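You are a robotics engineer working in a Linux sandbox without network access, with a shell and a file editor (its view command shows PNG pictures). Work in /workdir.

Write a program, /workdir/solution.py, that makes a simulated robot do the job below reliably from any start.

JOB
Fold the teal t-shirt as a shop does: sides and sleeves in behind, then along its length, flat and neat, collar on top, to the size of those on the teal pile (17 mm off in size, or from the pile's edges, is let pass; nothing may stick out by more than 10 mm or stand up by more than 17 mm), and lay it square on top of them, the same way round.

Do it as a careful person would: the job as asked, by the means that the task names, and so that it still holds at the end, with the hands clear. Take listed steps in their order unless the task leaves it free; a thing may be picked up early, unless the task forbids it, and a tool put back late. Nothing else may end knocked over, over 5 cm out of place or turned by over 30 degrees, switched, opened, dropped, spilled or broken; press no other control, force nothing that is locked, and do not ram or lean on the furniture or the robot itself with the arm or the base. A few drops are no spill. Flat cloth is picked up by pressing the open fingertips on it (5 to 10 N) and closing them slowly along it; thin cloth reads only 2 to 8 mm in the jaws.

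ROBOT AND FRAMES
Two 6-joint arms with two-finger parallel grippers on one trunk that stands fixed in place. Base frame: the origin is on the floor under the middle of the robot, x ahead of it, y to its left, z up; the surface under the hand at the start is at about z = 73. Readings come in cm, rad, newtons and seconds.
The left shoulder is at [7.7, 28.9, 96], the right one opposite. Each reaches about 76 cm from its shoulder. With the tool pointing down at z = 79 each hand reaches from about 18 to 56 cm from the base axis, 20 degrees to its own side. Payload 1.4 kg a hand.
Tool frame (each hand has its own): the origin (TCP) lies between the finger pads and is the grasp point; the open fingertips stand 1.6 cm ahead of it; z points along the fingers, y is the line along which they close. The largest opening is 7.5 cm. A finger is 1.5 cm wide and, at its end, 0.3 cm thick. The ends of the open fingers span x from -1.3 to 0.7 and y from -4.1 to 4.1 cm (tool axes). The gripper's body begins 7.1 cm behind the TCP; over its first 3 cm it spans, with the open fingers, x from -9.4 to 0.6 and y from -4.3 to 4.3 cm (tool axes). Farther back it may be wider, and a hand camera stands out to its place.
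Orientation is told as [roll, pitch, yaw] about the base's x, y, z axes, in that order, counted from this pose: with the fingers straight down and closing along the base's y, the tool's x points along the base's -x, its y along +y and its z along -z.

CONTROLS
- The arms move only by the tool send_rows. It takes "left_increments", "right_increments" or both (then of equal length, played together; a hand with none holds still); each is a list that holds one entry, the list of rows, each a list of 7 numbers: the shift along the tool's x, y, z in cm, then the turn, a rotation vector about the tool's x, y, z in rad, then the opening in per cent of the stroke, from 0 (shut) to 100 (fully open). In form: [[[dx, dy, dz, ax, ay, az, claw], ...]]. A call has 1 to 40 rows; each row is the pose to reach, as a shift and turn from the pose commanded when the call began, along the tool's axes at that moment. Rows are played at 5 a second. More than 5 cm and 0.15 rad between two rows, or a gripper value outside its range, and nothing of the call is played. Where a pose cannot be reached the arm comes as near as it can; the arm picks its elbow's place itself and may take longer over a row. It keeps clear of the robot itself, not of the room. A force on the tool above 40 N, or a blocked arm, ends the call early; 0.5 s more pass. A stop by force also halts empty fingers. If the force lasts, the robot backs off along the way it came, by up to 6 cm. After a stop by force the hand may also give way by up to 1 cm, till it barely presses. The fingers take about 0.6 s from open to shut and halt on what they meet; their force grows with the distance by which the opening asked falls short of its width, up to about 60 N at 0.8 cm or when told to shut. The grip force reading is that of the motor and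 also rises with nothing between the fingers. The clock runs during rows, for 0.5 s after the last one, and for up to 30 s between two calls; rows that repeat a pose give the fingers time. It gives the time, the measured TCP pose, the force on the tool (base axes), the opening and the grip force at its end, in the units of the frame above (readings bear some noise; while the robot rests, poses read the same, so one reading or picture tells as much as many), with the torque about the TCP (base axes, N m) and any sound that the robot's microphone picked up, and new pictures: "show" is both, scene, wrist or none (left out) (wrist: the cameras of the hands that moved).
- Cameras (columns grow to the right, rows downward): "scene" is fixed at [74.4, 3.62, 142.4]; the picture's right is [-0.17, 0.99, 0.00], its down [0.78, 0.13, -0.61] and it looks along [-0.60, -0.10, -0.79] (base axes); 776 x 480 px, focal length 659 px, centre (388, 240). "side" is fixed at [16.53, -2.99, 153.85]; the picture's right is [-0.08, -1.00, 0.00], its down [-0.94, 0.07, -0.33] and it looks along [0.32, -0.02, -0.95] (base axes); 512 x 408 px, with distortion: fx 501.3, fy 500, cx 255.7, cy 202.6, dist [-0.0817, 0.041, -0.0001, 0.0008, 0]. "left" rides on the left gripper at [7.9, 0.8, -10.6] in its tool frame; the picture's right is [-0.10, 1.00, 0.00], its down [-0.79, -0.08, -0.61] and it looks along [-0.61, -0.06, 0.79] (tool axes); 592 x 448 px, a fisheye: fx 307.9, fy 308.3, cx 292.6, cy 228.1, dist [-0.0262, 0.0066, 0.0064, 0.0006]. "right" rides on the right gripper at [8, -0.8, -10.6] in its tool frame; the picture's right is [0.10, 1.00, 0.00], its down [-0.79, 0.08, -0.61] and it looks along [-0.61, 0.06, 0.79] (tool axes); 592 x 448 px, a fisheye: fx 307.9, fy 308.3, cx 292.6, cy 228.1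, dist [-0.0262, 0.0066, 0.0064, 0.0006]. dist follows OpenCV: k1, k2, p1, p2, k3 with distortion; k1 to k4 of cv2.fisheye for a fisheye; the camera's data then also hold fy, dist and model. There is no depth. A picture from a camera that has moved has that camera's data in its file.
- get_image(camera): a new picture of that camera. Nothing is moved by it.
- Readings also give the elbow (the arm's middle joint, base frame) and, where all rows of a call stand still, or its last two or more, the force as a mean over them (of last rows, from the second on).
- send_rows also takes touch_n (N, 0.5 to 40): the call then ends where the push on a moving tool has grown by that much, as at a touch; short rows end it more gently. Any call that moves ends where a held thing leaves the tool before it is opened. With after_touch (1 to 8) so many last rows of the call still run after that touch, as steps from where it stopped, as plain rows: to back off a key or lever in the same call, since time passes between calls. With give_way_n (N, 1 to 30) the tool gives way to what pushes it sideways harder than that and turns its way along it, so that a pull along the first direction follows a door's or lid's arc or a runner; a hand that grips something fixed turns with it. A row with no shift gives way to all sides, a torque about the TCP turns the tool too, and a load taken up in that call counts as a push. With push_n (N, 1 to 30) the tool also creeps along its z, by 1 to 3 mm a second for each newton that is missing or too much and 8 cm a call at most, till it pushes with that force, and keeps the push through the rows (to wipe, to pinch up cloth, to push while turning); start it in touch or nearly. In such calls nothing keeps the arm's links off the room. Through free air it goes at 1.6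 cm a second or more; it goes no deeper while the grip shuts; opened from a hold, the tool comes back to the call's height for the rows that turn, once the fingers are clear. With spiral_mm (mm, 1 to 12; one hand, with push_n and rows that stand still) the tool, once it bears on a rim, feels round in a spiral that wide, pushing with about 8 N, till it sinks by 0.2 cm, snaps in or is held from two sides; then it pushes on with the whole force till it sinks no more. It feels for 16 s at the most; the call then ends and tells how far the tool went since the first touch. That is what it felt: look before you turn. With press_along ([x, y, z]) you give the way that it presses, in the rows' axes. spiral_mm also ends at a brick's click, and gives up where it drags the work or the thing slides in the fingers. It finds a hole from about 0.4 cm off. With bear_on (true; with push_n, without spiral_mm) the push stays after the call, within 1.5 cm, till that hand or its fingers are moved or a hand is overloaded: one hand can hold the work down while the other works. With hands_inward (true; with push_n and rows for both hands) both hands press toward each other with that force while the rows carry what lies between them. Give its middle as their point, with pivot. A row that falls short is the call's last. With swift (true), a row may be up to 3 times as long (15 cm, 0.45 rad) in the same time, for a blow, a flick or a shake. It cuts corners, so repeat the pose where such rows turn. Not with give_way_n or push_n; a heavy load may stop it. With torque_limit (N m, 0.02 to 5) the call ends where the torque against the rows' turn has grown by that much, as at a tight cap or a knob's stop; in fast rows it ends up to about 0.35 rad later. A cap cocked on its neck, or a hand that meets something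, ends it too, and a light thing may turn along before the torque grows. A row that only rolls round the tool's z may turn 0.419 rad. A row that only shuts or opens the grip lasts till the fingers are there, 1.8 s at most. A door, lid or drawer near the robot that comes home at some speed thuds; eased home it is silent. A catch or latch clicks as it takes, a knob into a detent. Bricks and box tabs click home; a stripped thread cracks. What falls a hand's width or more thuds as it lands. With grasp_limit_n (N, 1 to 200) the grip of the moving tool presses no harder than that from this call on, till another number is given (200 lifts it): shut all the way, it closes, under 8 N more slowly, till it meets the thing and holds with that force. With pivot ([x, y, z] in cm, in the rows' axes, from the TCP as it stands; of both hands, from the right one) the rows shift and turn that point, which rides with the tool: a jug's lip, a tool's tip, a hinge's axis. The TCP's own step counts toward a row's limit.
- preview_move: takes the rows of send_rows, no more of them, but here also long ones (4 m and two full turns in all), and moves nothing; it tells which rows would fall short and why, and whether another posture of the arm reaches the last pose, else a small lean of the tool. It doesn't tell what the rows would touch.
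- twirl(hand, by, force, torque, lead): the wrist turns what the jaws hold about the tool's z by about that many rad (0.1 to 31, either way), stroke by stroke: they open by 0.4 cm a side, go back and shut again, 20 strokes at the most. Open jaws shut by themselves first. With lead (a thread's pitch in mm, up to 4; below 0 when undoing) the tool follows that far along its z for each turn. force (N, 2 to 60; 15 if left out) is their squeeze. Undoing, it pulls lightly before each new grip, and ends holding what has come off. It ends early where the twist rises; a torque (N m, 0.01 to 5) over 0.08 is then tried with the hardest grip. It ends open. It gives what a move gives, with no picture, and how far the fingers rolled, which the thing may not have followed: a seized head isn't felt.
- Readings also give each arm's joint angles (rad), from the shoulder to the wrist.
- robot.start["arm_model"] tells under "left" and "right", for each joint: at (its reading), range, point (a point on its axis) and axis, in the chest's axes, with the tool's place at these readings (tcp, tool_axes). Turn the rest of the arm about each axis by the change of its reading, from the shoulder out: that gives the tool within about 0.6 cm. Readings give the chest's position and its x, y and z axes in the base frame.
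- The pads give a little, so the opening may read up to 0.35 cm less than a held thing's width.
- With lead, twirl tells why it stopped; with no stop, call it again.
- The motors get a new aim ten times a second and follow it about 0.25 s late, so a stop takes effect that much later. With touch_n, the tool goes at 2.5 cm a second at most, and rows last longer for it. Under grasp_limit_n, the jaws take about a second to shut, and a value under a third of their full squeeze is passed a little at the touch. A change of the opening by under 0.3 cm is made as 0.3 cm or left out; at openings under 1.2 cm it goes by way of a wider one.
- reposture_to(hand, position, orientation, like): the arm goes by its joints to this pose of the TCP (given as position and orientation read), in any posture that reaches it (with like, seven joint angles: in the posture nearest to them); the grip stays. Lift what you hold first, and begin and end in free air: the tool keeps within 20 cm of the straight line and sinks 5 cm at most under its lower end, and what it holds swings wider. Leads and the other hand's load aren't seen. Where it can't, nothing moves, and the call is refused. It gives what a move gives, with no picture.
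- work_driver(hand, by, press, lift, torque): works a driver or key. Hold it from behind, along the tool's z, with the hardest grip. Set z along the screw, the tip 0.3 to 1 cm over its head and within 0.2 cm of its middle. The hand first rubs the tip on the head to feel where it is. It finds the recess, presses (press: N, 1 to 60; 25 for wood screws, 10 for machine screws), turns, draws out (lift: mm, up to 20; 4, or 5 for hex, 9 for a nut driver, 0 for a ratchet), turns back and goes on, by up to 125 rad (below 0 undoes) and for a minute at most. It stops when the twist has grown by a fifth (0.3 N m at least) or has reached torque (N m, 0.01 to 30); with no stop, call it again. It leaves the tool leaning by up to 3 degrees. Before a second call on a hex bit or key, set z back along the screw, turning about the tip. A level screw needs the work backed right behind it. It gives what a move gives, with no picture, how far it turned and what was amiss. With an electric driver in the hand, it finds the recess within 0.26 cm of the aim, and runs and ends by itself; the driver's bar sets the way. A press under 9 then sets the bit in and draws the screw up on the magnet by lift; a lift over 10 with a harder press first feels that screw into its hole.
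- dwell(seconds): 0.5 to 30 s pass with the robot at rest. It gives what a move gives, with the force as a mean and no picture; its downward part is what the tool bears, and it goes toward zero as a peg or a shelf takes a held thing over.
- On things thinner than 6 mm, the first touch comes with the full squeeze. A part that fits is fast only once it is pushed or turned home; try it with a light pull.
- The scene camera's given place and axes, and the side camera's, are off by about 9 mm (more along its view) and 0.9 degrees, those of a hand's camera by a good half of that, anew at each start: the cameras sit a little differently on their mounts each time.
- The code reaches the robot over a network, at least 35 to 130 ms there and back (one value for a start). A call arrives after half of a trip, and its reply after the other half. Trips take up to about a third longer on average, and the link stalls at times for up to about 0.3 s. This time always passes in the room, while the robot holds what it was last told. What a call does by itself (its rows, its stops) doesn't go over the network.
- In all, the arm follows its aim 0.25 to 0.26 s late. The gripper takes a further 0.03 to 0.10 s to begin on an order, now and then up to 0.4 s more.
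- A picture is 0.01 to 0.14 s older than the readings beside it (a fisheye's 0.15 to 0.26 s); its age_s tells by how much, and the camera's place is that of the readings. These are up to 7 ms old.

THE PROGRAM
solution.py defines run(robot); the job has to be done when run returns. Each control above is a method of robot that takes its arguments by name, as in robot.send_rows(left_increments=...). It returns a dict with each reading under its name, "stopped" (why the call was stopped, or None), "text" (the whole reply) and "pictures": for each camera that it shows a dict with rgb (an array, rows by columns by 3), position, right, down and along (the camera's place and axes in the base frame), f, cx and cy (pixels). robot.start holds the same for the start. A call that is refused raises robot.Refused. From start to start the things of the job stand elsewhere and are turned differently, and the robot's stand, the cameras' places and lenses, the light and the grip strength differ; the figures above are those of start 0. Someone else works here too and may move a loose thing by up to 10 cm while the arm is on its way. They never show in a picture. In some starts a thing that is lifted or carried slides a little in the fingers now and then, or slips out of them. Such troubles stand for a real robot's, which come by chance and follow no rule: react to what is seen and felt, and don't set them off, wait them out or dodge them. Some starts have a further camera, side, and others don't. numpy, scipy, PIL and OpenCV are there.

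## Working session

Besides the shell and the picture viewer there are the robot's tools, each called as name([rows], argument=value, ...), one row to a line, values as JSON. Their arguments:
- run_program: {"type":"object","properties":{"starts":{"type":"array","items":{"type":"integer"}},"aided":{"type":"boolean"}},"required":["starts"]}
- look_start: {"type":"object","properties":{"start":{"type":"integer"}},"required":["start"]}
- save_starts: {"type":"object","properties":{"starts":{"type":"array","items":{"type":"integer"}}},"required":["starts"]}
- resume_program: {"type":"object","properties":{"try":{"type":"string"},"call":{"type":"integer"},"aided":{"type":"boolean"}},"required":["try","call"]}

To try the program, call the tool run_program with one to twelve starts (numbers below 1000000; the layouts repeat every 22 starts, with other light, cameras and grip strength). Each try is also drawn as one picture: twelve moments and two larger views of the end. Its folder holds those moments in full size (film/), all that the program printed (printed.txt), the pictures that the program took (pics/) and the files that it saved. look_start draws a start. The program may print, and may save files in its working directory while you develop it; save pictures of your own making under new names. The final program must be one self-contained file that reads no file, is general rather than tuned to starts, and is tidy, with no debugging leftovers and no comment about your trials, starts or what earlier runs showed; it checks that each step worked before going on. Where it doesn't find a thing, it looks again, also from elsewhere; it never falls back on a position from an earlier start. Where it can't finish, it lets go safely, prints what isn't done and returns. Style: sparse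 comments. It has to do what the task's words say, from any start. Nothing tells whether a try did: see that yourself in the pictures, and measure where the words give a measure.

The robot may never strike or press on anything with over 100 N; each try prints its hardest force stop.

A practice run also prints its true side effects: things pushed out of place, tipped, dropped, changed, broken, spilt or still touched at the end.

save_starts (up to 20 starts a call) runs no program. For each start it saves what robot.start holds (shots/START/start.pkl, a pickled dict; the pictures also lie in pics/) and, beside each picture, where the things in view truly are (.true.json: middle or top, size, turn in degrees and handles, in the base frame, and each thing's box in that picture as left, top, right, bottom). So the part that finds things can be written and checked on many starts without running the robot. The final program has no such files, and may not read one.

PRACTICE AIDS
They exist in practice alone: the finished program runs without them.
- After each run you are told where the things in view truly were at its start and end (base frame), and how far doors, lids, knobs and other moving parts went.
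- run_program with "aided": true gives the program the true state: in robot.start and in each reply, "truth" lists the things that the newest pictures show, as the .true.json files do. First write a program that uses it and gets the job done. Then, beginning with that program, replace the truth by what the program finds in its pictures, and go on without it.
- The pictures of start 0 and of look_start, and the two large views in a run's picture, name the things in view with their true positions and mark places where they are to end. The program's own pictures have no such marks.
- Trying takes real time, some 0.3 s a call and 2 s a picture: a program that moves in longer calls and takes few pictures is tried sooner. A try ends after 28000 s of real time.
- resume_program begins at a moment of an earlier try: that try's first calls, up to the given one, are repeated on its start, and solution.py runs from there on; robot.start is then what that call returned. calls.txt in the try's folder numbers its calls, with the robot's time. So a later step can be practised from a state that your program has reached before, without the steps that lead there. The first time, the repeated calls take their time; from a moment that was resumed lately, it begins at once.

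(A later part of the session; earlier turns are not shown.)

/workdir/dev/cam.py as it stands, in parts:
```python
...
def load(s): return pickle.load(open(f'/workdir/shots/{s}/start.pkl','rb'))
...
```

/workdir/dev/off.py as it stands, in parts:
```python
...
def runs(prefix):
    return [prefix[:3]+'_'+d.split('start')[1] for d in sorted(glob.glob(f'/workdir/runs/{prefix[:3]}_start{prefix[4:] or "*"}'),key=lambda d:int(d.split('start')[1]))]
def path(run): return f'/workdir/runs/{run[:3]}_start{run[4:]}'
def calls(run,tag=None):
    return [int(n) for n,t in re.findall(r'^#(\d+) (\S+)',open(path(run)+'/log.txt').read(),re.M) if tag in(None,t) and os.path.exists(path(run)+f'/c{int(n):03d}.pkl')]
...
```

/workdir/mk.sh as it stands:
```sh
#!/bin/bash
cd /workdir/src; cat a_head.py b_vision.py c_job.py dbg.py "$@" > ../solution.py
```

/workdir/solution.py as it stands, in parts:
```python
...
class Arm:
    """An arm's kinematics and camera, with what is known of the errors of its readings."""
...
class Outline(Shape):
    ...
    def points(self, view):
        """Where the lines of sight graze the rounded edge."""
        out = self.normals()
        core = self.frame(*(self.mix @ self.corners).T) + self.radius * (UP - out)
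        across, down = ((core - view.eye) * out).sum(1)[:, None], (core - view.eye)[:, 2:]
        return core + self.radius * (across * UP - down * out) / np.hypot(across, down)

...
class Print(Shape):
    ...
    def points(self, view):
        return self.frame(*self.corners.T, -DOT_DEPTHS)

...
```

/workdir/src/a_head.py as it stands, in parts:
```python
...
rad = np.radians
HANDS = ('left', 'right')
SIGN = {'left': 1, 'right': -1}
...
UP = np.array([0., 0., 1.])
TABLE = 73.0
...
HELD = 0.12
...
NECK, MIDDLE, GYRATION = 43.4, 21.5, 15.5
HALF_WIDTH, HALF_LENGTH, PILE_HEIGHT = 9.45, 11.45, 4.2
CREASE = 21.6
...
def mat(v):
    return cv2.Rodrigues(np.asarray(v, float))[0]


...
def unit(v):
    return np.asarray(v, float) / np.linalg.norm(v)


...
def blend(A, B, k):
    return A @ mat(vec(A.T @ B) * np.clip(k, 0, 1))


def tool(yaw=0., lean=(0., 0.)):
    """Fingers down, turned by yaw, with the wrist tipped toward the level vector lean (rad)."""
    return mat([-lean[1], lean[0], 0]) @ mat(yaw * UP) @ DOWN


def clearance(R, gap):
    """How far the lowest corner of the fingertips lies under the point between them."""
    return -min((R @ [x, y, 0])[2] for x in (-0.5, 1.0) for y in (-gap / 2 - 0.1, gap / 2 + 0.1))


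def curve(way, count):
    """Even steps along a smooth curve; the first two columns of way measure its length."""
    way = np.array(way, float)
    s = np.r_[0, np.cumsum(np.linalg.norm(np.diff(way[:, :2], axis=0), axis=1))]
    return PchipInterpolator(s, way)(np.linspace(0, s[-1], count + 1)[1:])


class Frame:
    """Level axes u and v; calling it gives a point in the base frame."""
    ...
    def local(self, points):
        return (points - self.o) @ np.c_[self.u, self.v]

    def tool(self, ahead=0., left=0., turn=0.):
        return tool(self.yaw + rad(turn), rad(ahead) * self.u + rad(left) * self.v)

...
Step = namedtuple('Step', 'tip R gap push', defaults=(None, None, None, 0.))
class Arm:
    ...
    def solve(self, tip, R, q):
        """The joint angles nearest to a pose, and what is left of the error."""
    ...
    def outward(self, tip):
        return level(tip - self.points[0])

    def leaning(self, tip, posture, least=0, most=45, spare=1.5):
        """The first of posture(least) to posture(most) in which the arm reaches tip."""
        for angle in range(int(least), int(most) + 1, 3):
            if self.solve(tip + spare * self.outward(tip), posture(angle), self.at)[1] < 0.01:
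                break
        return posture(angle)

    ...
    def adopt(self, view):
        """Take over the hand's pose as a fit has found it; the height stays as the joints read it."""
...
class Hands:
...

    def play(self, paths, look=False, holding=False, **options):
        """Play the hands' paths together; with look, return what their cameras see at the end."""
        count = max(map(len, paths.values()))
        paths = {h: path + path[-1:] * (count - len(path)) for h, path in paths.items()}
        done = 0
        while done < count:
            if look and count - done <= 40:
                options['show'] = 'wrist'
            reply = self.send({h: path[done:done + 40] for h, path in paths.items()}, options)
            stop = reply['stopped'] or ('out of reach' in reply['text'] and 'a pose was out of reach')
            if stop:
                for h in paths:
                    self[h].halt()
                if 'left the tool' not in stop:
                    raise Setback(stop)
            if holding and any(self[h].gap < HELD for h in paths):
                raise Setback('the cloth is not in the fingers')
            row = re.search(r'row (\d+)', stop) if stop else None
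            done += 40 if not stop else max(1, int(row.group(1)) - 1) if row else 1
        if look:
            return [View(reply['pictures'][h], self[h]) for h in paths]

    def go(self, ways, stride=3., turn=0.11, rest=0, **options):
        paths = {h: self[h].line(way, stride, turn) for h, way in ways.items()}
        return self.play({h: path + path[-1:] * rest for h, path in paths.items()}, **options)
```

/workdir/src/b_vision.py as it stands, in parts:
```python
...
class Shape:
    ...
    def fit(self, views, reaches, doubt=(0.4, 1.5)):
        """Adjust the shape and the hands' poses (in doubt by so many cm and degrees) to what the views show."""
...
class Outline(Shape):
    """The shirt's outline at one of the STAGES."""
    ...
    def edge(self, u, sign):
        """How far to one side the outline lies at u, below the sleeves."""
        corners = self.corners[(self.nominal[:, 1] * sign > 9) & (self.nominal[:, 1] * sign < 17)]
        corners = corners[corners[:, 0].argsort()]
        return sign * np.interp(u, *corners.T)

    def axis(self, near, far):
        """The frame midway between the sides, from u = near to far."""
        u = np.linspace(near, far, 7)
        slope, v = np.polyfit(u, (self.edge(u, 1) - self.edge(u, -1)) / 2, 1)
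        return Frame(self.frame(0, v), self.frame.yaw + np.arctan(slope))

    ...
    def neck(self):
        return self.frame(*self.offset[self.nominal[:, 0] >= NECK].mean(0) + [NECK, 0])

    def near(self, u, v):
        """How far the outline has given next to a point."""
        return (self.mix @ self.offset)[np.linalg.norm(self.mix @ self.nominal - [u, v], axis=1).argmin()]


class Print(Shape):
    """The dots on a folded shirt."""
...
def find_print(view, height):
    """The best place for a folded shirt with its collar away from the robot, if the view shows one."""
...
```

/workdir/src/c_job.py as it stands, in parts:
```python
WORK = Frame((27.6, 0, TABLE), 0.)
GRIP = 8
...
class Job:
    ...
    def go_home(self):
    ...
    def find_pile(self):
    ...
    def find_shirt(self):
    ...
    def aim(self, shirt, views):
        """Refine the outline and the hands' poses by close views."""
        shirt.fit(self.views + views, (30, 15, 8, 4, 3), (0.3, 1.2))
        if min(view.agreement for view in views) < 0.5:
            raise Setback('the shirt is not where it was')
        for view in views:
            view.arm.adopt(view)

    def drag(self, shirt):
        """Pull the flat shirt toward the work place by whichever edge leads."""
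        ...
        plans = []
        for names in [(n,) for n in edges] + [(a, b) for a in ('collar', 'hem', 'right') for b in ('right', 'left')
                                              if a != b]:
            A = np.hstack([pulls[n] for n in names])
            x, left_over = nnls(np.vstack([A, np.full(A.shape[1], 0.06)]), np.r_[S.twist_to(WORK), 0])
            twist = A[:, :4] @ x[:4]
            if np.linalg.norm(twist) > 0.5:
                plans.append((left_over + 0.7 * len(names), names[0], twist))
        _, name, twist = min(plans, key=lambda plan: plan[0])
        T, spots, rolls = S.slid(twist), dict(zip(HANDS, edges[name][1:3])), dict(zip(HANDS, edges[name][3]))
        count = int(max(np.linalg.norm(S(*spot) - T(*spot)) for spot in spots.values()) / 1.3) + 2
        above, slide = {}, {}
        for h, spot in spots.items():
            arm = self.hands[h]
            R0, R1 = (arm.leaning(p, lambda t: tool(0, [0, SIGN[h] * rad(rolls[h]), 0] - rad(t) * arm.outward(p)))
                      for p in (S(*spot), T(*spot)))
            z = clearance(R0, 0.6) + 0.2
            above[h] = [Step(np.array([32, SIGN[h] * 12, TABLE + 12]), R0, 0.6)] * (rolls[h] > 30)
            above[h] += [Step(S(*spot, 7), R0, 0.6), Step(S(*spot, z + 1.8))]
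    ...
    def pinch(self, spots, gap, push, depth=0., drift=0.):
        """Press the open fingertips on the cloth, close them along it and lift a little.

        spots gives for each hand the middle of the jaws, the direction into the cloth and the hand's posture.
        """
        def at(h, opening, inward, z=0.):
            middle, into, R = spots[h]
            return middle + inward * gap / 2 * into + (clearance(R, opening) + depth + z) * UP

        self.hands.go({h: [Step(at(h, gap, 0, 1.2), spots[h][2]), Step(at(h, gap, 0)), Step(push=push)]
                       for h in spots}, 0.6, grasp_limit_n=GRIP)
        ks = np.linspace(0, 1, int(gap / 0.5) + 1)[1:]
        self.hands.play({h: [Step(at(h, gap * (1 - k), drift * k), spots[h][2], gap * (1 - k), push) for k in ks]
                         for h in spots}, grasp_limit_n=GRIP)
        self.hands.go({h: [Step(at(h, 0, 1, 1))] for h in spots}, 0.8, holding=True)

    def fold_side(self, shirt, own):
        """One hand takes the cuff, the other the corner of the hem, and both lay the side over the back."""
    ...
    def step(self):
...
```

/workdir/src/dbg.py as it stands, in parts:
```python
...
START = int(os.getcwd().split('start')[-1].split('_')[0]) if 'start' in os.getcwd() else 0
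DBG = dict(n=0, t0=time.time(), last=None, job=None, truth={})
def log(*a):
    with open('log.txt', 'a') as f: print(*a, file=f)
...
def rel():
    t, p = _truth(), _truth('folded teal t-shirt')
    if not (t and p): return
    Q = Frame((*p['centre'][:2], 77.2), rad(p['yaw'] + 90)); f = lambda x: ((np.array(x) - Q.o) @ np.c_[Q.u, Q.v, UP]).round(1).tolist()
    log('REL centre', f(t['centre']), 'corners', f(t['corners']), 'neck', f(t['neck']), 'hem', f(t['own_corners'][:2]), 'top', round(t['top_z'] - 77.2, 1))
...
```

View /workdir/start0/pics/000_scene.png

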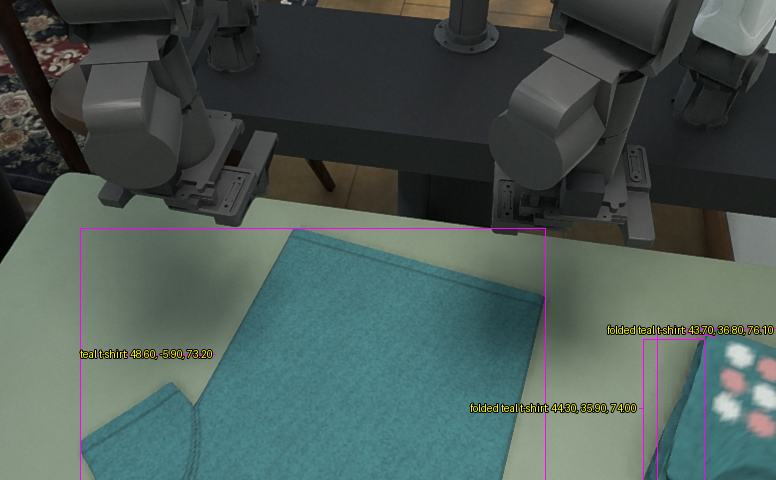

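```bash
cd /workdir; cat > dev/t13.py <<'E'
exec(open('/workdir/dev/off.py').read())
for run in runs(sys.argv[1]):
    L=open(path(run)+'/log.txt').read().split('\n'); print(run,L[0])
    for n in calls(run,'go_home')[-int(sys.argv[2]):]:
        d=pickle.load(open(path(run)+f'/c{n:03d}.pkl','rb')); t=d['truth']['teal t-shirt']
        c=np.array(t['corners'])[:,:2]; oc=np.array(t['own_corners']); nk=np.array(t['neck'])
        print('  ',n,'size',t.get('size'),'sides',np.linalg.norm(c-np.roll(c,1,0),axis=1).round(1)[:2],'top',round(t['top_z']-73,1),'neck-hem',(nk-oc[:2].mean(0)).round(1),'centre',t['centre'],'yaw',t.get('yaw'))
print(t); print(d['truth']['folded teal t-shirt'])
E
python3 dev/t13.py 023 2; cat dev/col.py | head -60
```

```text
023_12 P1 0 (4.5, 8.5, -5)
   34 size None sides [39.  16.8] top 2.7 neck-hem [-36.9  13.   -1.4] centre [47.1, -0.4, 73.8] yaw None
   44 size None sides [20.5 17.5] top 3.9 neck-hem [ 4.3  0.3 -1. ] centre [56.0, -3.2, 74.4] yaw None
023_43 P1 1 (4.5, 8.5, -5)
   34 size None sides [39.9 13.8] top 3.4 neck-hem [-36.8  14.   -1.1] centre [46.8, -1.2, 73.8] yaw None
   43 size None sides [21.5 16.4] top 5.3 neck-hem [-1.8  4.   0.8] centre [59.3, -5.3, 74.8] yaw None
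023_55 P2 0 (4.5, 8.5, -5)
   35 size None sides [20.1 18.9] top 5.0 neck-hem [ 1.4  3.3 -1.4] centre [51.4, 0.4, 74.3] yaw None
   45 size None sides [19.7 18. ] top 4.4 neck-hem [-3.2 -1.8 -0.2] centre [39.2, -1.9, 74.1] yaw None
023_85 P3 0 (4.5, 8.5, -5)
   16 size None sides [35.3 41.3] top 2.7 neck-hem [42.6  6.4 -1. ] centre [49.4, -3.4, 73.5] yaw None
   24 size None sides [19.  41.3] top 2.6 neck-hem [42.4 -0.4 -1.8] centre [49.0, -1.0, 73.7] yaw None
023_104 P1 0 (6, 11, -4)
   27 size None sides [50.3 34.8] top 0.9 neck-hem [42.3 -0.3  0. ] centre [49.1, -0.6, 73.2] yaw None
   39 size None sides [38.2 20.4] top 4.1 neck-hem [-29.8  19.9   0. ] centre [48.3, -0.8, 73.9] yaw None
023_119 P1 1 (6, 11, -4)
   27 size None sides [50.3 36. ] top 0.8 neck-hem [42.4 -1.8  0. ] centre [49.2, -0.4, 73.2] yaw None
   39 size None sides [39.1 28.4] top 3.3 neck-hem [-33.4  19.2  -0.4] centre [48.4, -1.3, 73.6] yaw None
023_147 P2 0 (6, 11, -4)
   40 size None sides [17.2 21.2] top 4.8 neck-hem [ 2.3 -1.3 -1.4] centre [50.4, -1.4, 74.3] yaw None
   50 size None sides [20.3 16.6] top 3.9 neck-hem [-0.8  2.6 -1. ] centre [39.8, -2.7, 74.2] yaw None
023_160 P3 0 (6, 11, -4)
   40 size None sides [18.  20.6] top 4.6 neck-hem [-3.4 -5.1 -0.5] centre [46.0, 0.8, 74.7] yaw None
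   44 size None sides [17.5 18.8] top 3.9 neck-hem [ 2.5  5.8 -0.5] centre [43.3, 0.9, 74.4] yaw None
023_176 P1 0 (6, 8.5, -3)
   36 size None sides [39.5 16.1] top 2.8 neck-hem [-37.6  13.6  -1.5] centre [47.1, -1.7, 73.8] yaw None
   45 size None sides [20.4 17.6] top 3.7 neck-hem [ 5.   2.2 -0.9] centre [55.8, -4.3, 74.3] yaw None
023_201 P1 1 (6, 8.5, -3)
   30 size None sides [41.5 17. ] top 2.9 neck-hem [42.4 -2.4 -1.6] centre [48.8, -0.2, 73.7] yaw None
   40 size None sides [39.3 14.3] top 4.7 neck-hem [-36.8  10.3  -1.8] centre [47.2, -0.8, 74.0] yaw None
023_224 P2 0 (6, 8.5, -3)
   24 size None sides [50.3 35.8] top 0.8 neck-hem [42.4  0.2  0. ] centre [49.0, -0.4, 73.2] yaw None
   27 size None sides [50.3 35.6] top 0.9 neck-hem [42.2  0.2  0. ] centre [48.9, -0.4, 73.2] yaw None
023_258 P3 0 (6, 8.5, -3)
   27 size None sides [50.4 34.6] top 0.9 neck-hem [42.6 -0.4  0. ] centre [49.4, -0.3, 73.2] yaw None
   37 size None sides [16.2 35.1] top 4.2 neck-hem [10.8  1.3 -1.5] centre [49.2, -0.2, 73.7] yaw None
{'name': 'teal t-shirt', 'centre': [49.2, -0.2, 73.7], 'corners': [[40.1, 16.1, 73.1], [41.6, -19.0, 73.5], [48.2, -24.5, 73.1], [54.3, 23.9, 73.4]], 'top_z': 77.2, 'own_corners': [[50.4, -13.4, 75.1], [51.5, 7.8, 74.2], [54.3, 23.9, 73.4], [48.2, -24.5, 73.1]], 'lies_open': 0.57, 'neck': [61.7, -1.5, 73.2]}
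{'name': 'folded teal t-shirt', 'centre': [34.5, 35.8, 76.1], 'size': [18.9, 22.9, 2.1], 'yaw': -90.0, 'tilt': 0, 'foot_top_z': [75.1, 77.2]}
import sys,re; sys.path.insert(0,'/workdir/dev')
from lib2 import *
from cam import load
ARM={h:Arm(h,load(9)) for h in HANDS}
def frames(A,q):
    R=np.eye(3); t=np.zeros(3); out=[]
    for i in range(6):
        Q=mat(A.ax[i]*(q[i]-A.at[i])); t=t+R@(A.pt[i]-Q@A.pt[i]); R=R@Q; T=np.eye(4); T[:3,:3]=R; T[:3,3]=t; out.append(T)
    return np.array(out)
CAN={}
for h,A in ARM.items():
    q,_=A.ik(np.array([45,A.base[1],73.]),tool(0)); M=np.eye(4); M[1,3]=A.base[1]; M[1,1]=1 if h=='left' else -1
    CAN[h]=np.linalg.inv(frames(A,q))@M
def links(h,q): return frames(ARM[h],q)@CAN[h]
LINK=np.array([1,2,2,3,3,4,5,5,5,5])
C0=np.array([[8,0,96,28.7,0,112.4,5],[28.7,0,112.4,33,0,116,4.5],[33,0,116,49.75,0,98.6,4.5],[55,0,91.2,58,0,91.2,4],[50,0,98.6,56,0,97,4],[49.75,0,92,49.75,0,87,4],[50,-4,82.5,50,4,82.5,4.5],[37,0.8,85.2,36,0.8,86,3.5],[45,0,74.5,48,0,80,2],[38,0,86,46,0,85,2.5]],float)
def segs(L,C):
    T=L[...,LINK,:3,:]; return (T@np.c_[C[:,:3],np.ones(len(C))][...,None])[...,0],(T@np.c_[C[:,3:6],np.ones(len(C))][...,None])[...,0]
def gap(La,Lb,C,full=False):
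    a,b=segs(La,C); c,d=segs(Lb,C); a,b=a[...,:,None,:],b[...,:,None,:]; c,d=c[...,None,:,:],d[...,None,:,:]
    u,v,w=b-a,d-c,a-c; dot=lambda x,y:(x*y).sum(-1); A,B,E,Cc,F=dot(u,u),dot(u,v),dot(v,v),dot(u,w),dot(v,w)
    s=np.clip((B*F-Cc*E)/(A*E-B*B+1e-6),0,1); t=np.clip((B*s+F)/(E+1e-9),0,1); s=np.clip((B*t-Cc)/(A+1e-9),0,1)
    D=np.linalg.norm(w+s[...,None]*u-t[...,None]*v,axis=-1)-C[:,6][:,None]-C[:,6][None]
    return D if full else D.min((-1,-2))
def stand(L,C,box):
    a,b=segs(L,C); P=a[...,None,:]+(b-a)[...,None,:]*np.linspace(0,1,4)[:,None]; dx,dz=P[...,0]-box[0],P[...,2]-box[1]
    D=np.hypot(np.maximum(dx,0),np.maximum(dz,0))+np.minimum(np.maximum(dx,dz),0)-C[:,6][:,None]
    return D[...,3:,:].min((-1,-2))
if __name__=='__main__':
    import collections
    B={'arm':[],'body':[]}; FREE=[]; cnt=collections.Counter()
    for s in (9,31,53,8):
        for d in pickle.load(open(f'runs/008_start{s}/D.pkl','rb')):
            m=sorted((int(a),w) for a,w in re.findall(r'\(row (\d+): ([^;]*);',d['text']))
            L=lambda i:[links(h,ARM[h].ik(*d['P'][h][i],ARM[h].at)[0]) for h in HANDS]
            cnt[d['k'],m[0][1] if m else 'free',bool(m and m[0][0]>4)]+=1
            if not m: FREE.append(L(-1)); continue
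            i,w=m[0]
            if i>4 and 'other arm' in w: B['arm'].append((L(i-2),L(i-1)))
            if i>3 and 'body' in w: B['body'].append((L(i-2),L(i-1),s))
    print(cnt); X=np.array(B['arm']); FREE=np.array(FREE); Y=np.array([x[:2] for x in B['body']])
    def res(x):
        C=x[:-2].reshape(-1,7); g=gap(X[:,:,0],X[:,:,1],C); k=np.minimum(stand(Y[:,:,0],C,x[-2:]),stand(Y[:,:,1],C,x[-2:]))
        return np.r_[g.mean(1),k.mean(1),np.minimum(0,gap(FREE[:,0],FREE[:,1],C)),0.25*(C-C0).ravel(),0.3*(x[-2:]-[15,85])]
    x=np.r_[C0.ravel(),15,85]; print(res(x)[:len(X)].mean(),res(x)[:len(X)].std())
    x=least_squares(res,x,loss='soft_l1',f_scale=0.5,max_nfev=40).x; r=res(x)
    print(x[:-2].reshape(-1,7),x[-2:]); print(len(X),np.percentile(r[:len(X)],[1,10,50,90,99]),len(Y),np.percentile(r[len(X):len(X)+len(Y)],[1,10,50,90,99]))
    np.save('dev/caps.npy',x)
    D=gap(X[:,1,0],X[:,1,1],x[:-2].reshape(-1,7),True).reshape(len(X),-1).argmin(1); print(collections.Counter(tuple(sorted(divmod(int(k),10))) for k in D))
```

```bash
cd /workdir; for r in 023_start12 023_start176 023_start55 023_start147; do echo $r; grep -A7 "FIT look packet" runs/$r/log.txt | grep -E "FIT|du|dv|neck err" | head -4; grep beside runs/$r/log.txt; done; python3 dev/pp.py 4 480 023_12,023_176 go_home:-1/lr,tow:0/lr
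```

```text
023_start12
  FIT look packet [25.68  5.07 73.  ] -15.4 cpu 0.03
      du [-0.8 -0.3 -0.   0.2  0.2  0.1 -0.1 -0.2 -0.1 -0.   0.   0.1  0.  -0.9]
      dv [ 0.  -0.2 -0.5 -1.6  0.2  0.   0.  -0.  -0.   0.  -0.  -1.4 -1.1  0. ]
      neck err [-0.07 -1.51] corners [[39.8, 4.6], [38.1, -4.5], [35.9, 2.3], [31.8, 6.3]]
beside [  0.6 -26.6] -1.5450600001998196 half 9.72527115026494 length 23.377893130179267 pile moved [ 0.14 -0.09]
023_start176
  FIT look packet [25.41  1.86 73.  ] -12.0 cpu 0.03
      du [-0.2  1.2  0.  -0.1  0.1  0.2 -0.2 -0.3  0.   0.1  0.   0.4  0.  -1.3]
      dv [ 0.   0.1 -0.9 -1.9  0.1 -0.   0.   0.   0.  -0.  -0.   0.  -1.1  0.8]
      neck err [ 0.35 -1.27] corners [[38.8, 1.0], [37.8, -5.1], [34.4, 4.1], [31.5, 7.4]]
beside [ -1.27 -25.23] -2.589931279078866 half 9.379651403849007 length 23.37767071070693 pile moved [ 0.91 -0.48]
023_start55
  FIT look packet [20.03  2.62 73.  ] -3.7 cpu 0.03
      du [ 0.1  0.9 -0.   0.2  0.1 -0.1 -0.  -0.1 -0.   0.   0.  -0.3  0.   1.1]
      dv [-0.   0.2  0.5  0.7  0.1  0.   0.  -0.   0.  -0.1 -0.  -0.5 -0.4 -0.7]
      neck err [ 0.13 -0.41] corners [[42.8, -8.6], [41.4, 2.8], [33.9, -3.1], [33.1, 4.2]]
023_start147
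  FIT look packet [18.93  0.17 73.  ] -0.1 cpu 0.03
      du [-0.9  0.1  0.   0.1  0.2 -0.  -0.1 -0.  -0.  -0.   0.  -0.1  0.   0.8]
      dv [ 0.  -1.  -1.  -0.5  0.1  0.   0.  -0.   0.  -0.1 -0.  -0.2 -0.2  0. ]
      neck err [0.03 0.98] corners [[41.3, -4.5], [40.8, 5.2], [33.1, -4.4], [33.8, 3.2]]
```

View /workdir/dev/m.png

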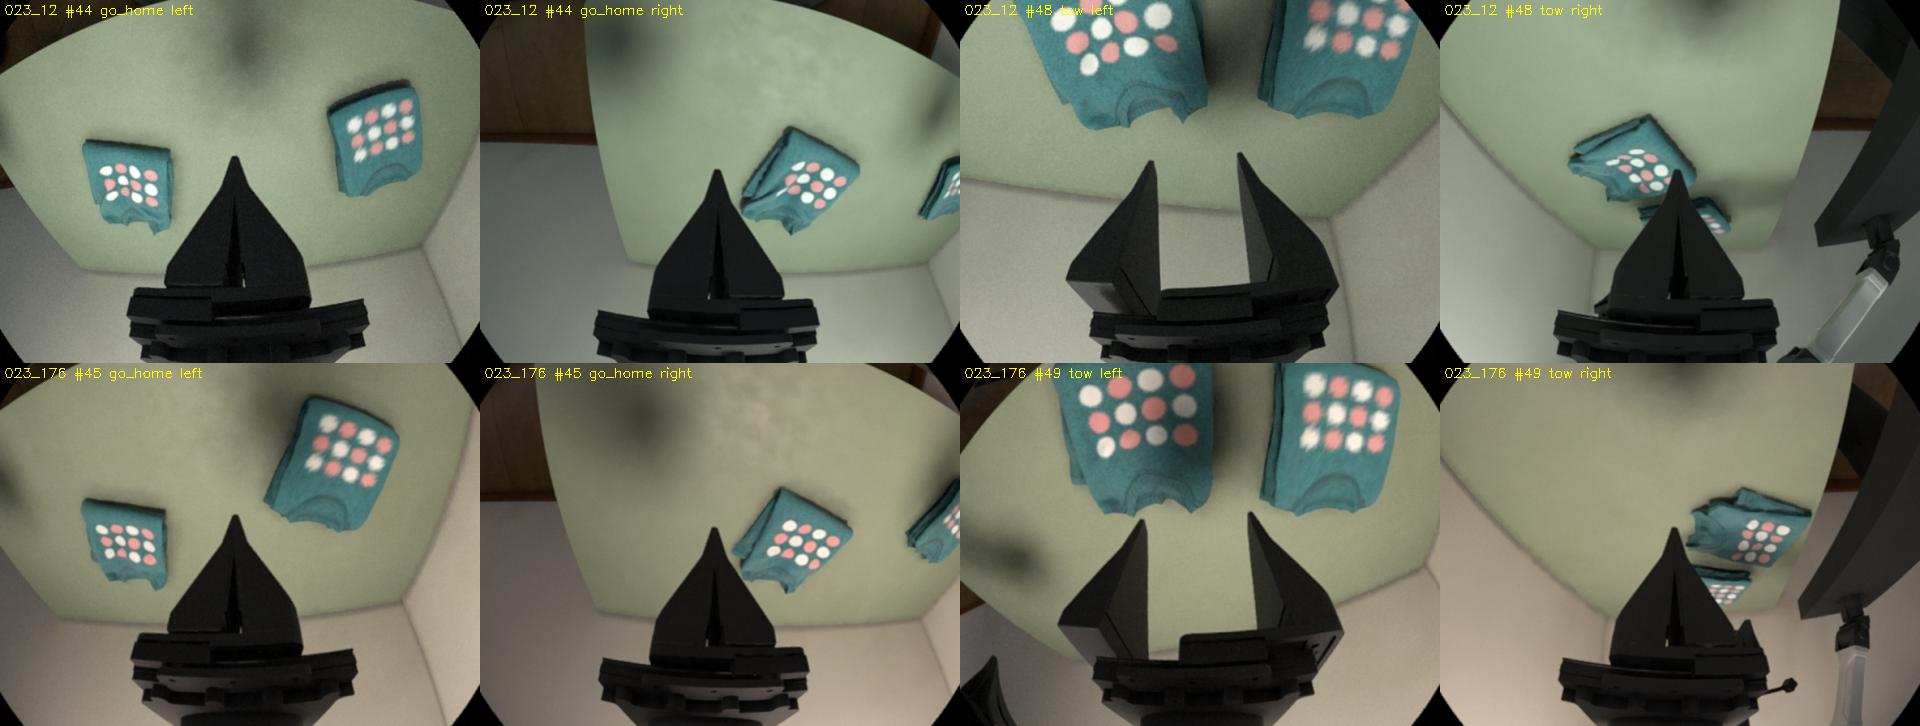

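```bash
cd /workdir; python3 - <<'E'
import re
s=open('src/a_head.py').read()
s=s.replace("def play(self, paths, look=False, holding=False, **options):","def play(self, paths, look=False, holding=(), **options):")
s=s.replace("if holding and any(self[h].gap < HELD for h in paths):","if any(self[h].gap < HELD for h in holding):")
open('src/a_head.py','w').write(s)
s=open('src/c_job.py').read()
s=s.replace("for h in spots}, 0.8, holding=True)","for h in spots}, 0.8, holding=spots)")
s=s.replace("holding=True","holding=HANDS")
s=s.replace("""        _, name, twist = min(plans, key=lambda plan: plan[0])
""","""        _, name, twist = min(plans, key=lambda plan: plan[0])
        twist = twist + SLACK * unit(twist)
""")
s=s.replace("WORK = Frame((27.6, 0, TABLE), 0.)","WORK = Frame((27.4, 0, TABLE), 0.)\nSLACK = 0.7")
open('src/c_job.py','w').write(s)
E
cat > src/x5.py <<'E'


MOCK = False
def snap(J, hands=('left', 'right')):
    return J.hands.go({h: [Step(), Step()] for h in hands}, look=True)
def look(J, stage, expected):
    J.views = J.go_home()
    if MOCK: return Outline(stage, expected)
    shirt = find_shirt(J.views, J.pile, [stage], expected.yaw)
    return shirt.fit(J.views, (40, 30, 15, 8, 4, 3), (0.2, 0.7))
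def about(u, at, yaw):
    return Frame(Frame((*at[:2], TABLE), yaw)(-u, 0), yaw)
def middle(shirt):
    S = shirt.axis(CREASE, 42)
    return Frame(S((shirt.end(S, 0) + S.local(shirt.neck())[0] + 1.6) / 2, 0), S.yaw)
def slide1(J, A, B, turn, push=5, gap=7.4, z=0.6):
    """The left hand's open fingers press on the packet's middle and take it from A to B."""
    arm = J.hands['left']; a, b = A.o, B.o
    count = int(max(np.linalg.norm(b - a) / 1.5, abs(B.yaw - A.yaw) / 0.11)) + 2
    Fs = [Frame(a + k * (b - a), A.yaw + k * (B.yaw - A.yaw) + rad(turn)) for k in np.arange(count + 1) / count]
    post = lambda F, t: F.tool(-t * (F.u @ arm.outward(F.o)))
    t = next((t for t in range(0, 40, 3) if all(arm.solve(F.o + arm.outward(F.o), post(F, t), arm.at)[1] < 0.01 for F in (Fs[0], Fs[len(Fs) // 2], Fs[-1]))), 0)
    path = [Step(F(0, 0, z + clearance(post(F, t), gap)), post(F, t), gap, push) for F in Fs]
    p, R = path[0].tip, path[0].R
    J.hands.go({'left': [Step(p + 10 * UP, R, gap), Step(p + 4 * UP)], 'right': [Step(np.array([32, -30, TABLE + 22]), gap=7.5)]}, 4)
    J.hands.play({'left': [Step(p + dz * UP, R, gap) for dz in (3, 2.2, 1.4, 0.7, 0)] + path + path[-1:]})
    J.hands.go({'left': [Step(arm.goal.tip + 6 * UP)]}, 2)
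def fold_back(J, shirt, first, last, top=16.5):
    H = J.hands; gap, out, slide = 5., 0.8, 4.5
    def frame():
        S = shirt.axis(0, 42); return Frame(S(S.local(shirt.neck())[0] - NECK, 0), S.yaw)
    def across(h, turn): return np.sin(rad(turn)) * S.u + SIGN[h] * np.cos(rad(turn)) * S.v
    def posture(h, turn, lean, tilt):
        return mat(rad(tilt) * np.cross(UP, across(h, turn))) @ S.tool(0, 0, -SIGN[h] * turn) @ mat([0, -rad(lean), 0])
    def jaws(h):
        c = np.array([42.5, SIGN[h] * HALF_WIDTH]); return shirt.frame(*c + shirt.near(*c)) - (gap / 2 - out) * across(h, first)
    def least(h, tip, f, a, b, spare): return next((t for t in range(a, b, 2) if H[h].solve(tip + spare * H[h].outward(tip), f(t), H[h].at)[1] < 0.01), b)
    S = frame()
    lean = {h: least(h, jaws(h), lambda t: posture(h, first, t, 6), 20, 50, 0.8) for h in HANDS}; log('lean', lean, jaws('left'), jaws('right'))
    R = {h: posture(h, first, lean[h], 6) for h in HANDS}
    J.aim(shirt, H.go({h: [Step(jaws(h) - 6 * H[h].outward(jaws(h)) + 10 * UP, R[h], gap), Step(jaws(h) + 4 * UP)] for h in HANDS}, 4, rest=2, look=True))
    S = frame()
    J.pinch({h: (jaws(h), -across(h, first), R[h]) for h in HANDS}, gap, 7, 0.2); snap(J)
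    hem = shirt.end(S, 0) + slide; end, crease = hem + 1.2, hem + 21; paths = {}
    for h in HANDS:
        g = SIGN[h]; u0, v0 = S.local(H[h].goal.tip); v1 = v0 + g * 0.5
        keys = [(u0, 1.8, v0, first, lean[h], 6), (u0 + 1, 6, v0, first, lean[h] + 2, -4), (u0 + 1.5, 11, v0, first + 8, 40, -10), (u0, top - 1.5, v1, (first + 90) / 2, 38, -14),
                (crease, top, v1, 90, 30, -4), ((crease + end) / 2 - 1, 0.65 * top + 1, v1, (90 + last) / 2, 30, -4), (end, 3.5, v1, last, 30, -8)]
        paths[h] = [Step(S(u, v, z), posture(h, *angles), 0.) for u, z, v, *angles in curve(keys, 26)]
    H.play({h: p[:9] for h, p in paths.items()}, look=True, holding=HANDS)
    views = H.play({h: p[9:14] + p[13:14] for h, p in paths.items()}, look=True, holding=HANDS)
    expected = S(hem, 0)
    shirt.frame = Frame(shirt.frame.o + slide * S.u, shirt.frame.yaw); shirt.used = (shirt.mix @ shirt.nominal)[:, 0] < 13
    shirt.fit(views, (40, 25, 12, 6, 3), (0.3, 1.2)); off = np.zeros(3)
    if min(view.agreement for view in views) > 0.5: off = np.clip(shirt.end(S, 0) - hem, -3, 3) * S.u
    log('slide', slide + off @ S.u)
    rest = {h: [step._replace(tip=step.tip + min(1, i / 7) * off) for i, step in enumerate(p[14:], 1)] for h, p in paths.items()}
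    H.play({h: p[:7] for h, p in rest.items()}, look=True, holding=HANDS); H.play({h: p[7:] for h, p in rest.items()}, look=True, holding=HANDS)
    H.go({h: [Step(gap=2.), Step(), Step(p[-1].tip - 1.2 * S.u + 2 * SIGN[h] * S.v + 1.5 * UP), Step(p[-1].tip - S.u + 4 * SIGN[h] * S.v + 5 * UP)] for h, p in rest.items()}, 1.5)
    return Frame(S(hem + 41, 0) + off, S.yaw + np.pi)
def hover(J, P, spots, gap):
    arm, views = J.hands['left'], []
    for u, v, z in spots:
        tip = P(u, v, z); R = arm.leaning(tip, lambda t: P.tool(-t), 6, 66)
        views += J.hands.go({'left': [Step(tip, R, gap)]}, 4, 0.14, rest=2, look=True)
    return views
def survey2(J):
    arm = J.hands['left']
    views = hover(J, J.pile, ((2, 0, 21), (-3, 4, 12), (-4, 3, 5)), 7.5)
    dots = Print(find_print(views[0], PILE_HEIGHT)).fit(views, (12, 8, 4, 2), (0.3, 2.))
    arm.adopt(views[-1]); J.pile, J.pile_errors = dots.frame, arm.errors
    J.hands.go({'left': [Step(arm.goal.tip + 10 * UP)]}, 4)
def tow(J, shirt, gap, high, low_at):
    H = J.hands; arm = H['left']; P = J.pile; out = 0.8
    A = middle(shirt); B = Frame(P(0, -26.5, -PILE_HEIGHT), P.yaw); B.o[2] = TABLE
    slide1(J, A, B, 0)
    arm.errors = J.pile_errors
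    H.go({'right': [Step(np.array([min(P.o[0], 44), min(P.o[1] - 52, 0), TABLE + 22]), tool(rad(75), (-rad(5), -rad(20))), 7.5)]}, 4, 0.14)
    views = hover(J, P, ((0, -24, 16), (0, -19, 3)), gap)
    shirt = Outline('packet', about(33.3, B.o, B.yaw)).fit(views, (30, 15, 8, 4, 3), (0.3, 1.)); arm.adopt(views[-1])
    S = middle(shirt); half = (shirt.edge(33, 1) + shirt.edge(33, -1)) / 2
    log('beside', P.local(S.o), np.degrees(S.yaw - P.yaw), 'half', half, 'length', -2 * shirt.end(S, 0))
    jaws = S(-0.3, half + out - gap / 2); R = arm.leaning(jaws, lambda t: S.tool(-t, 9), 0)
    H.go({'left': [Step(jaws + 5 * UP, R)]}, 4)
    J.pinch({'left': (jaws, -S.v, R)}, gap, 8, 0.2, 1.); snap(J)
    arm.errors = J.pile_errors
    u0, v0 = P.local(arm.goal.tip); v1 = half + out - gap + 0.5; h = high - PILE_HEIGHT
    way = curve([(v0, -2.9, 0, u0), (v0 + 1.5, h - 3, 0.4, u0), (-15, h, 0.8, (u0 - 0.3) / 2), (low_at, h, 1, -0.3), ((low_at + v1) / 2, 2.5 + 0.15 * (h - 2.5), 1, -0.3), (v1, 1.8, 1, -0.3)], 24)
    end = P(0, v1 + 4, 3)
    R1 = arm.leaning(end, lambda t: P.tool(-max(0, t - 30) * 0.5 - 10, 45 - t), 0, 75, 1)
    path = [Step(P(u, v, z), blend(R, R1, k), 0.) for v, z, k, u in way]
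    for a, b in ((0, 8), (8, 13), (13, 18), (18, 24)): H.play({'left': path[a:b], 'right': [H['right'].goal]}, look=True, holding=['left'])
    H.go({'left': [Step(gap=2.5), Step(), Step(arm.goal.tip + 2.2 * UP + 4 * P.v), Step(arm.goal.tip + 9 * UP + 4 * P.v)]}, 1.5)
def final(J, spots=((0, 0, 19), (-4, -9, 12), (-4, 9, 12))):
    views = hover(J, J.pile, spots, 7.5); snap(J, ['right']); rel(); return views
def experiment(robot):
    k = START // 22
    first, last = [(45, 135), (45, 95), (30, 120)][k % 3]; towing = [(4.5, 8.5, -5), (6, 11, -4), (6, 8.5, -3), (4.5, 7, 0)][k % 4]; log(first, last, towing); DBG['both'] = True
    J = Job(robot); J.find_pile(); survey2(J)
    for i in range(9):
        shirt = J.find_shirt()
        if shirt.stage == 'strip': break
        off = shirt.frame.o - WORK.o; log('off', off, np.degrees(shirt.frame.yaw))
        if shirt.stage == 'half': J.fold_side(shirt, 'right')
        elif i < 5 and (not -1.1 < off[0] < 1.3 or abs(off[1]) > 2 or abs(shirt.frame.yaw) > rad(3)): J.drag(shirt)
        else: J.fold_side(shirt, 'left')
    shirt = look(J, 'packet', fold_back(J, shirt, first, last))
    A = middle(shirt); A = Frame(A.o, A.yaw % (2 * np.pi)); B = Frame((42, 2, TABLE), 0.); slide1(J, A, B, -90)
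    shirt = look(J, 'packet', about(33.3, B.o, 0.))
    tow(J, shirt, *towing); final(J)
    P = J.pile; slide1(J, P, Frame(P(0, 1.5), P.yaw + rad(5)), 0, 3); final(J, ((0, 0, 19),))
def mock_patch(M):
    global MOCK; MOCK = True
E
./mk.sh x5.py; python3 dev/mock2.py v 0 | tail -45; python3 dev/mock2.py q 3 26 49 11 12 19 17
```

```text
#21 fold_side t=52.4 gap 4.5 at 12/16 stand 3.5
#22 fold_side t=54.4 gap 2.8 at 6/7 stand 3.5
#23 go_home t=57.6 gap 3.0 at 0/13 stand 4.3
#24 fold_back t=61.2 gap 8.7 at 12/15 stand 22.1 swift lean {'left': 50, 'right': 50} [68.51  8.87 73.  ] [68.3  -7.63 73.  ]
#25 pinch t=63.2 gap 8.5 at 0/7 stand 35.9 swift
#26 pinch t=65.8 gap 10.0 at 9/10 stand 35.9
#27 pinch t=67.2 gap 5.0 at 3/4 stand 36.9
#28 snap t=68.2 gap 4.8 at 0/2 stand 37.4
#29 fold_back t=70.6 gap 0.7 at 3/9 stand 36.7 swift
#30 fold_back t=72.4 gap 4.9 at 0/6 stand 30.7
slide 4.500000000000001
#31 fold_back t=74.4 gap 2.3 at 6/7 stand 16.9
#32 fold_back t=76.0 gap 1.6 at 2/5 stand 7.9
#33 fold_back t=78.2 gap 2.1 at 0/8 stand 7.1
#34 go_home t=83.2 gap 12.8 at 0/22 stand 8.8 swift
#35 slide1 t=87.2 gap 14.8 at 14/17 stand 15.9 lean 8
#36 slide1 t=95.2 gap 15.5 at 35/37 stand 13.8 lean 8
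#37 slide1 t=96.4 gap 14.1 at 2/3 stand 17.4
#38 go_home t=100.2 gap 10.3 at 3/16 stand 16.4 swift
#39 slide1 t=102.6 gap 20.4 at 7/9 stand 16.0 swift
#40 slide1 t=106.4 gap 20.7 at 0/16 stand 10.1
#41 slide1 t=107.6 gap 27.4 at 2/3 stand 11.2
#42 tow t=110.2 gap 13.6 at 9/10 stand 13.3
#43 hover t=112.0 gap 13.3 at 2/6 stand 15.4
#44 hover t=113.8 gap 15.7 at 0/6 stand 12.5 swift
beside [ -0.  -26.5] 0.0 half 9.45 length 23.399999999999977
#45 tow t=114.8 gap 22.9 at 0/2 stand 13.7
#46 pinch t=117.4 gap 24.2 at 0/10 stand 12.3
#47 pinch t=119.8 gap 23.0 at 8/9 stand 11.5
#48 pinch t=120.8 gap 22.0 at 1/2 stand 12.1
#49 snap t=121.8 gap 21.9 at 0/2 stand 12.7
#50 tow t=124.0 gap 23.2 at 0/8 stand 12.4
#51 tow t=125.6 gap 30.0 at 0/5 stand 14.5
#52 tow t=127.2 gap 36.3 at 0/5 stand 17.0
#53 tow t=129.0 gap 41.6 at 0/6 stand 18.2
#54 tow t=132.0 gap 43.7 at 0/12 stand 19.9
#55 hover t=133.8 gap 36.2 at 3/6 stand 25.0
#56 hover t=135.6 gap 29.0 at 3/6 stand 18.1
#57 hover t=137.6 gap 32.8 at 0/7 stand 19.0
#58 snap t=138.6 gap 43.6 at 0/2 stand 22.0
#59 slide1 t=140.2 gap 44.4 at 0/5 stand 16.5
#60 slide1 t=142.8 gap 51.0 at 5/10 stand 16.5
#61 slide1 t=144.0 gap 51.1 at 2/3 stand 16.5
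#62 hover t=145.8 gap 51.0 at 3/6 stand 16.5
#63 snap t=146.8 gap 51.0 at 0/2 stand 17.0
== 3 #63 snap t=147.2
45 135 (4.5, 8.5, -5)
off [ -2.35 -16.9    0.  ] 21.287998278381608
off [0.36 0.95 0.  ] -1.3088847473012164
#10 fold_side t=25.2 gap 1.3 at 15/18 stand 1.3 swift
#11 pinch t=27.0 gap 2.1 at 0/6 stand 0.7
#12 pinch t=29.4 gap 3.8 at 0/9 stand 0.7
#13 pinch t=30.8 gap 0.9 at 3/4 stand 1.6
off [0.36 0.95 0.  ] -1.3088847473012164
#24 fold_back t=61.8 gap 8.7 at 12/15 stand 22.2 swift lean {'left': 50, 'right': 50} [69.24  8.25 73.  ] [68.86 -8.24 73.  ]
#29 fold_back t=71.2 gap 0.7 at 4/9 stand 37.2 swift
slide 4.499999999999999
#35 slide1 t=87.8 gap 14.7 at 14/17 stand 16.6 lean 8
#36 slide1 t=95.8 gap 15.6 at 35/37 stand 14.3 lean 8
beside [  0.  -26.5] 0.0 half 9.45 length 23.400000000000006
== 26 #66 snap t=159.4
45 95 (6, 11, -4)
off [-6.65 14.05  0.  ] -11.905662781668342
off [-0.16 -1.82  0.  ] 3.275914585795438
off [0.2  1.15 0.  ] -1.9415446091689936
#13 fold_side t=34.8 gap 1.0 at 15/18 stand 1.3 swift
#14 pinch t=36.6 gap 1.8 at 0/6 stand 0.7
#15 pinch t=39.0 gap 3.5 at 0/9 stand 0.7
#16 pinch t=40.4 gap 0.6 at 3/4 stand 1.6
off [0.2  1.15 0.  ] -1.9415446091689936
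#27 fold_back t=71.4 gap 8.5 at 13/16 stand 22.3 swift lean {'left': 50, 'right': 48} [69.15  8.   73.  ] [68.59 -8.49 73.  ]
#32 fold_back t=80.6 gap 0.6 at 4/9 stand 37.5 swift
slide 4.499999999999997
#38 slide1 t=96.0 gap 14.5 at 13/16 stand 16.3 lean 7
#39 slide1 t=104.0 gap 15.5 at 35/37 stand 14.1 lean 7
beside [ -0.  -26.5] 0.0 half 9.45 length 23.399999999999977
== 49 #63 snap t=148.4
30 120 (6, 8.5, -3)
off [1.2  4.75 0.  ] 1.6497679789462871
off [-0.16 -0.57  0.  ] -0.21050799099612777
off [-0.16 -0.57  0.  ] -0.21050799099612777
#24 fold_back t=61.2 gap 5.1 at 11/14 stand 22.2 swift lean {'left': 46, 'right': 46} [68.92  7.26 73.  ] [68.86 -8.7  73.  ]
#27 pinch t=67.2 gap 0.4 at 3/4 stand 35.2
#28 snap t=68.2 gap 0.4 at 0/2 stand 36.9
#29 fold_back t=70.6 gap -3.6 at 3/9 stand 37.2 swift
slide 4.499999999999999
#32 fold_back t=76.0 gap 1.4 at 3/5 stand 7.2
#35 slide1 t=86.8 gap 13.5 at 14/17 stand 16.3 lean 10
#36 slide1 t=94.8 gap 15.5 at 35/37 stand 13.9 lean 10
beside [  0.  -26.5] 0.0 half 9.45 length 23.399999999999988
== 11 #63 snap t=148.8
45 135 (4.5, 8.5, -5)
off [ 1.   -4.85  0.  ] 5.487270124966844
off [-0.15  1.03  0.  ] -1.1728618713249896
#11 pinch t=26.6 gap 2.3 at 0/7 stand 0.8
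#12 pinch t=29.0 gap 4.3 at 0/9 stand 0.8
off [-0.15  1.03  0.  ] -1.1728618713249896
#24 fold_back t=61.2 gap 8.5 at 12/15 stand 22.1 swift lean {'left': 50, 'right': 48} [68.71  8.43 73.  ] [68.37 -8.06 73.  ]
#29 fold_back t=70.4 gap 0.6 at 4/9 stand 37.3 swift
slide 4.5
#35 slide1 t=87.0 gap 14.8 at 14/17 stand 16.0 lean 8
#36 slide1 t=95.0 gap 15.6 at 35/37 stand 13.9 lean 8
beside [  0.  -26.5] 0.0 half 9.45 length 23.399999999999995
== 12 #63 snap t=149.6
45 135 (4.5, 8.5, -5)
off [ 2.85 11.    0.  ] -4.363246915831107
off [-0.17 -0.73  0.  ] 0.31210664188477394
off [-0.17 -0.73  0.  ] 0.31210664188477394
#18 pinch t=45.4 gap 2.8 at 0/7 stand 0.5
#19 pinch t=47.8 gap 4.9 at 0/9 stand 0.5
#24 fold_back t=61.6 gap 8.7 at 12/15 stand 22.1 swift lean {'left': 50, 'right': 50} [68.48  7.74 73.  ] [68.57 -8.76 73.  ]
#29 fold_back t=71.0 gap 0.6 at 4/9 stand 36.9 swift
slide 4.5
#35 slide1 t=87.6 gap 13.4 at 14/17 stand 16.3 lean 11
#36 slide1 t=95.6 gap 15.5 at 35/37 stand 13.9 lean 11
beside [  0.  -26.5] 0.0 half 9.45 length 23.400000000000006
#59 slide1 t=143.0 gap 38.6 at 0/7 stand 16.5 lean 10
== 19 #63 snap t=149.4
45 135 (4.5, 8.5, -5)
off [-6.85  1.    0.  ] -11.012529834969301
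off [ 0.53 -0.02  0.  ] 0.9184203098075926
off [ 0.53 -0.02  0.  ] 0.9184203098075926
#24 fold_back t=61.4 gap 8.7 at 12/15 stand 22.3 swift lean {'left': 50, 'right': 50} [69.09  8.89 73.  ] [69.36 -7.6  73.  ]
#29 fold_back t=70.8 gap 0.7 at 4/9 stand 37.5 swift
slide 4.499999999999997
#35 slide1 t=87.4 gap 14.2 at 14/17 stand 16.8 lean 10
#36 slide1 t=95.4 gap 15.5 at 35/37 stand 14.3 lean 10
beside [ -0.  -26.5] 0.0 half 9.45 length 23.4
#53 tow t=131.0 gap 31.5 at 0/6 stand -0.6
#54 tow t=134.0 gap 31.8 at 0/12 stand -0.2
== 17 #63 snap t=150.8
45 135 (4.5, 8.5, -5)
off [-4.05  7.3   0.  ] 9.408105930194129
off [-0.02 -0.87  0.  ] 0.4095641280221205
off [-0.02 -0.87  0.  ] 0.4095641280221205
#18 pinch t=46.0 gap 2.6 at 0/7 stand 0.7
#19 pinch t=48.4 gap 4.7 at 0/9 stand 0.7
#24 fold_back t=62.2 gap 8.7 at 12/15 stand 22.2 swift lean {'left': 50, 'right': 50} [68.62  7.67 73.  ] [68.74 -8.83 73.  ]
#29 fold_back t=71.4 gap 0.6 at 4/9 stand 37.0 swift
slide 4.500000000000001
#35 slide1 t=88.0 gap 13.3 at 14/17 stand 16.4 lean 11
#36 slide1 t=96.0 gap 15.5 at 35/37 stand 14.0 lean 11
beside [ -0.  -26.5] 0.0 half 9.45 length 23.39999999999999
```

```bash
cd /workdir; cat > dev/r9.py <<'E'
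import sys; sys.path[:0]=['/workdir','/workdir/dev']
from cam import load
from solution import *
for n in (0,9):
  st=load(n); A=Arm('left',st); print(A.points[0], st['chest position'])
  S=Frame((0,0,73),0.)
  def posture(turn,lean,tilt):
    e=np.sin(rad(turn))*S.u+np.cos(rad(turn))*S.v
    return mat(rad(tilt)*np.cross(UP,e))@S.tool(0,0,-turn)@mat([0,-rad(lean),0])
  for turn,tilt in ((0,4),(20,4),(30,5),(45,6),(45,0),(60,4)):
    row=[]
    for x in range(58,71,2):
        tip=np.array([x,8.,73.5]); t=next((t for t in range(0,70,1) if A.solve(tip+1.0*A.outward(tip),posture(turn,t,tilt),A.at)[1]<0.01),99); row.append(t)
    print(turn,tilt,row)
  for z in (80,84,88):
    row=[]
    for x in range(58,73,2):
        tip=np.array([x,7.,z]); t=next((t for t in range(0,70,1) if A.solve(tip+1.0*A.outward(tip),posture(65,35,-t),A.at)[1]<0.01),99); row.append(t)
    print('z',z,row)
print(A.lens)
E
python3 dev/r9.py
```

```text
[ 6.   30.02 91.92] [0.0, 0.02, 96.01]
0 4 [19, 23, 28, 32, 37, 42, 48]
20 4 [20, 24, 28, 32, 37, 42, 47]
30 5 [21, 25, 29, 34, 38, 43, 48]
45 6 [23, 28, 33, 38, 43, 48, 55]
45 0 [21, 25, 30, 35, 40, 45, 51]
60 4 [25, 31, 37, 43, 50, 57, 66]
z 80 [0, 0, 3, 9, 16, 22, 29, 36]
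z 84 [0, 0, 6, 12, 18, 24, 31, 38]
z 88 [0, 3, 9, 15, 21, 28, 34, 41]
[ 6.   30.01 91.93] [-0.0, 0.01, 96.02]
0 4 [19, 23, 28, 32, 37, 42, 48]
20 4 [20, 24, 28, 32, 37, 42, 47]
30 5 [21, 25, 29, 34, 38, 43, 48]
45 6 [23, 28, 33, 38, 43, 48, 55]
45 0 [21, 25, 30, 35, 40, 45, 51]
60 4 [25, 31, 37, 43, 50, 57, 66]
z 80 [0, 0, 3, 9, 16, 22, 29, 36]
z 84 [0, 0, 6, 12, 18, 24, 31, 38]
z 88 [0, 3, 9, 15, 21, 27, 34, 40]
[  7.79   0.61 -12.05]
```

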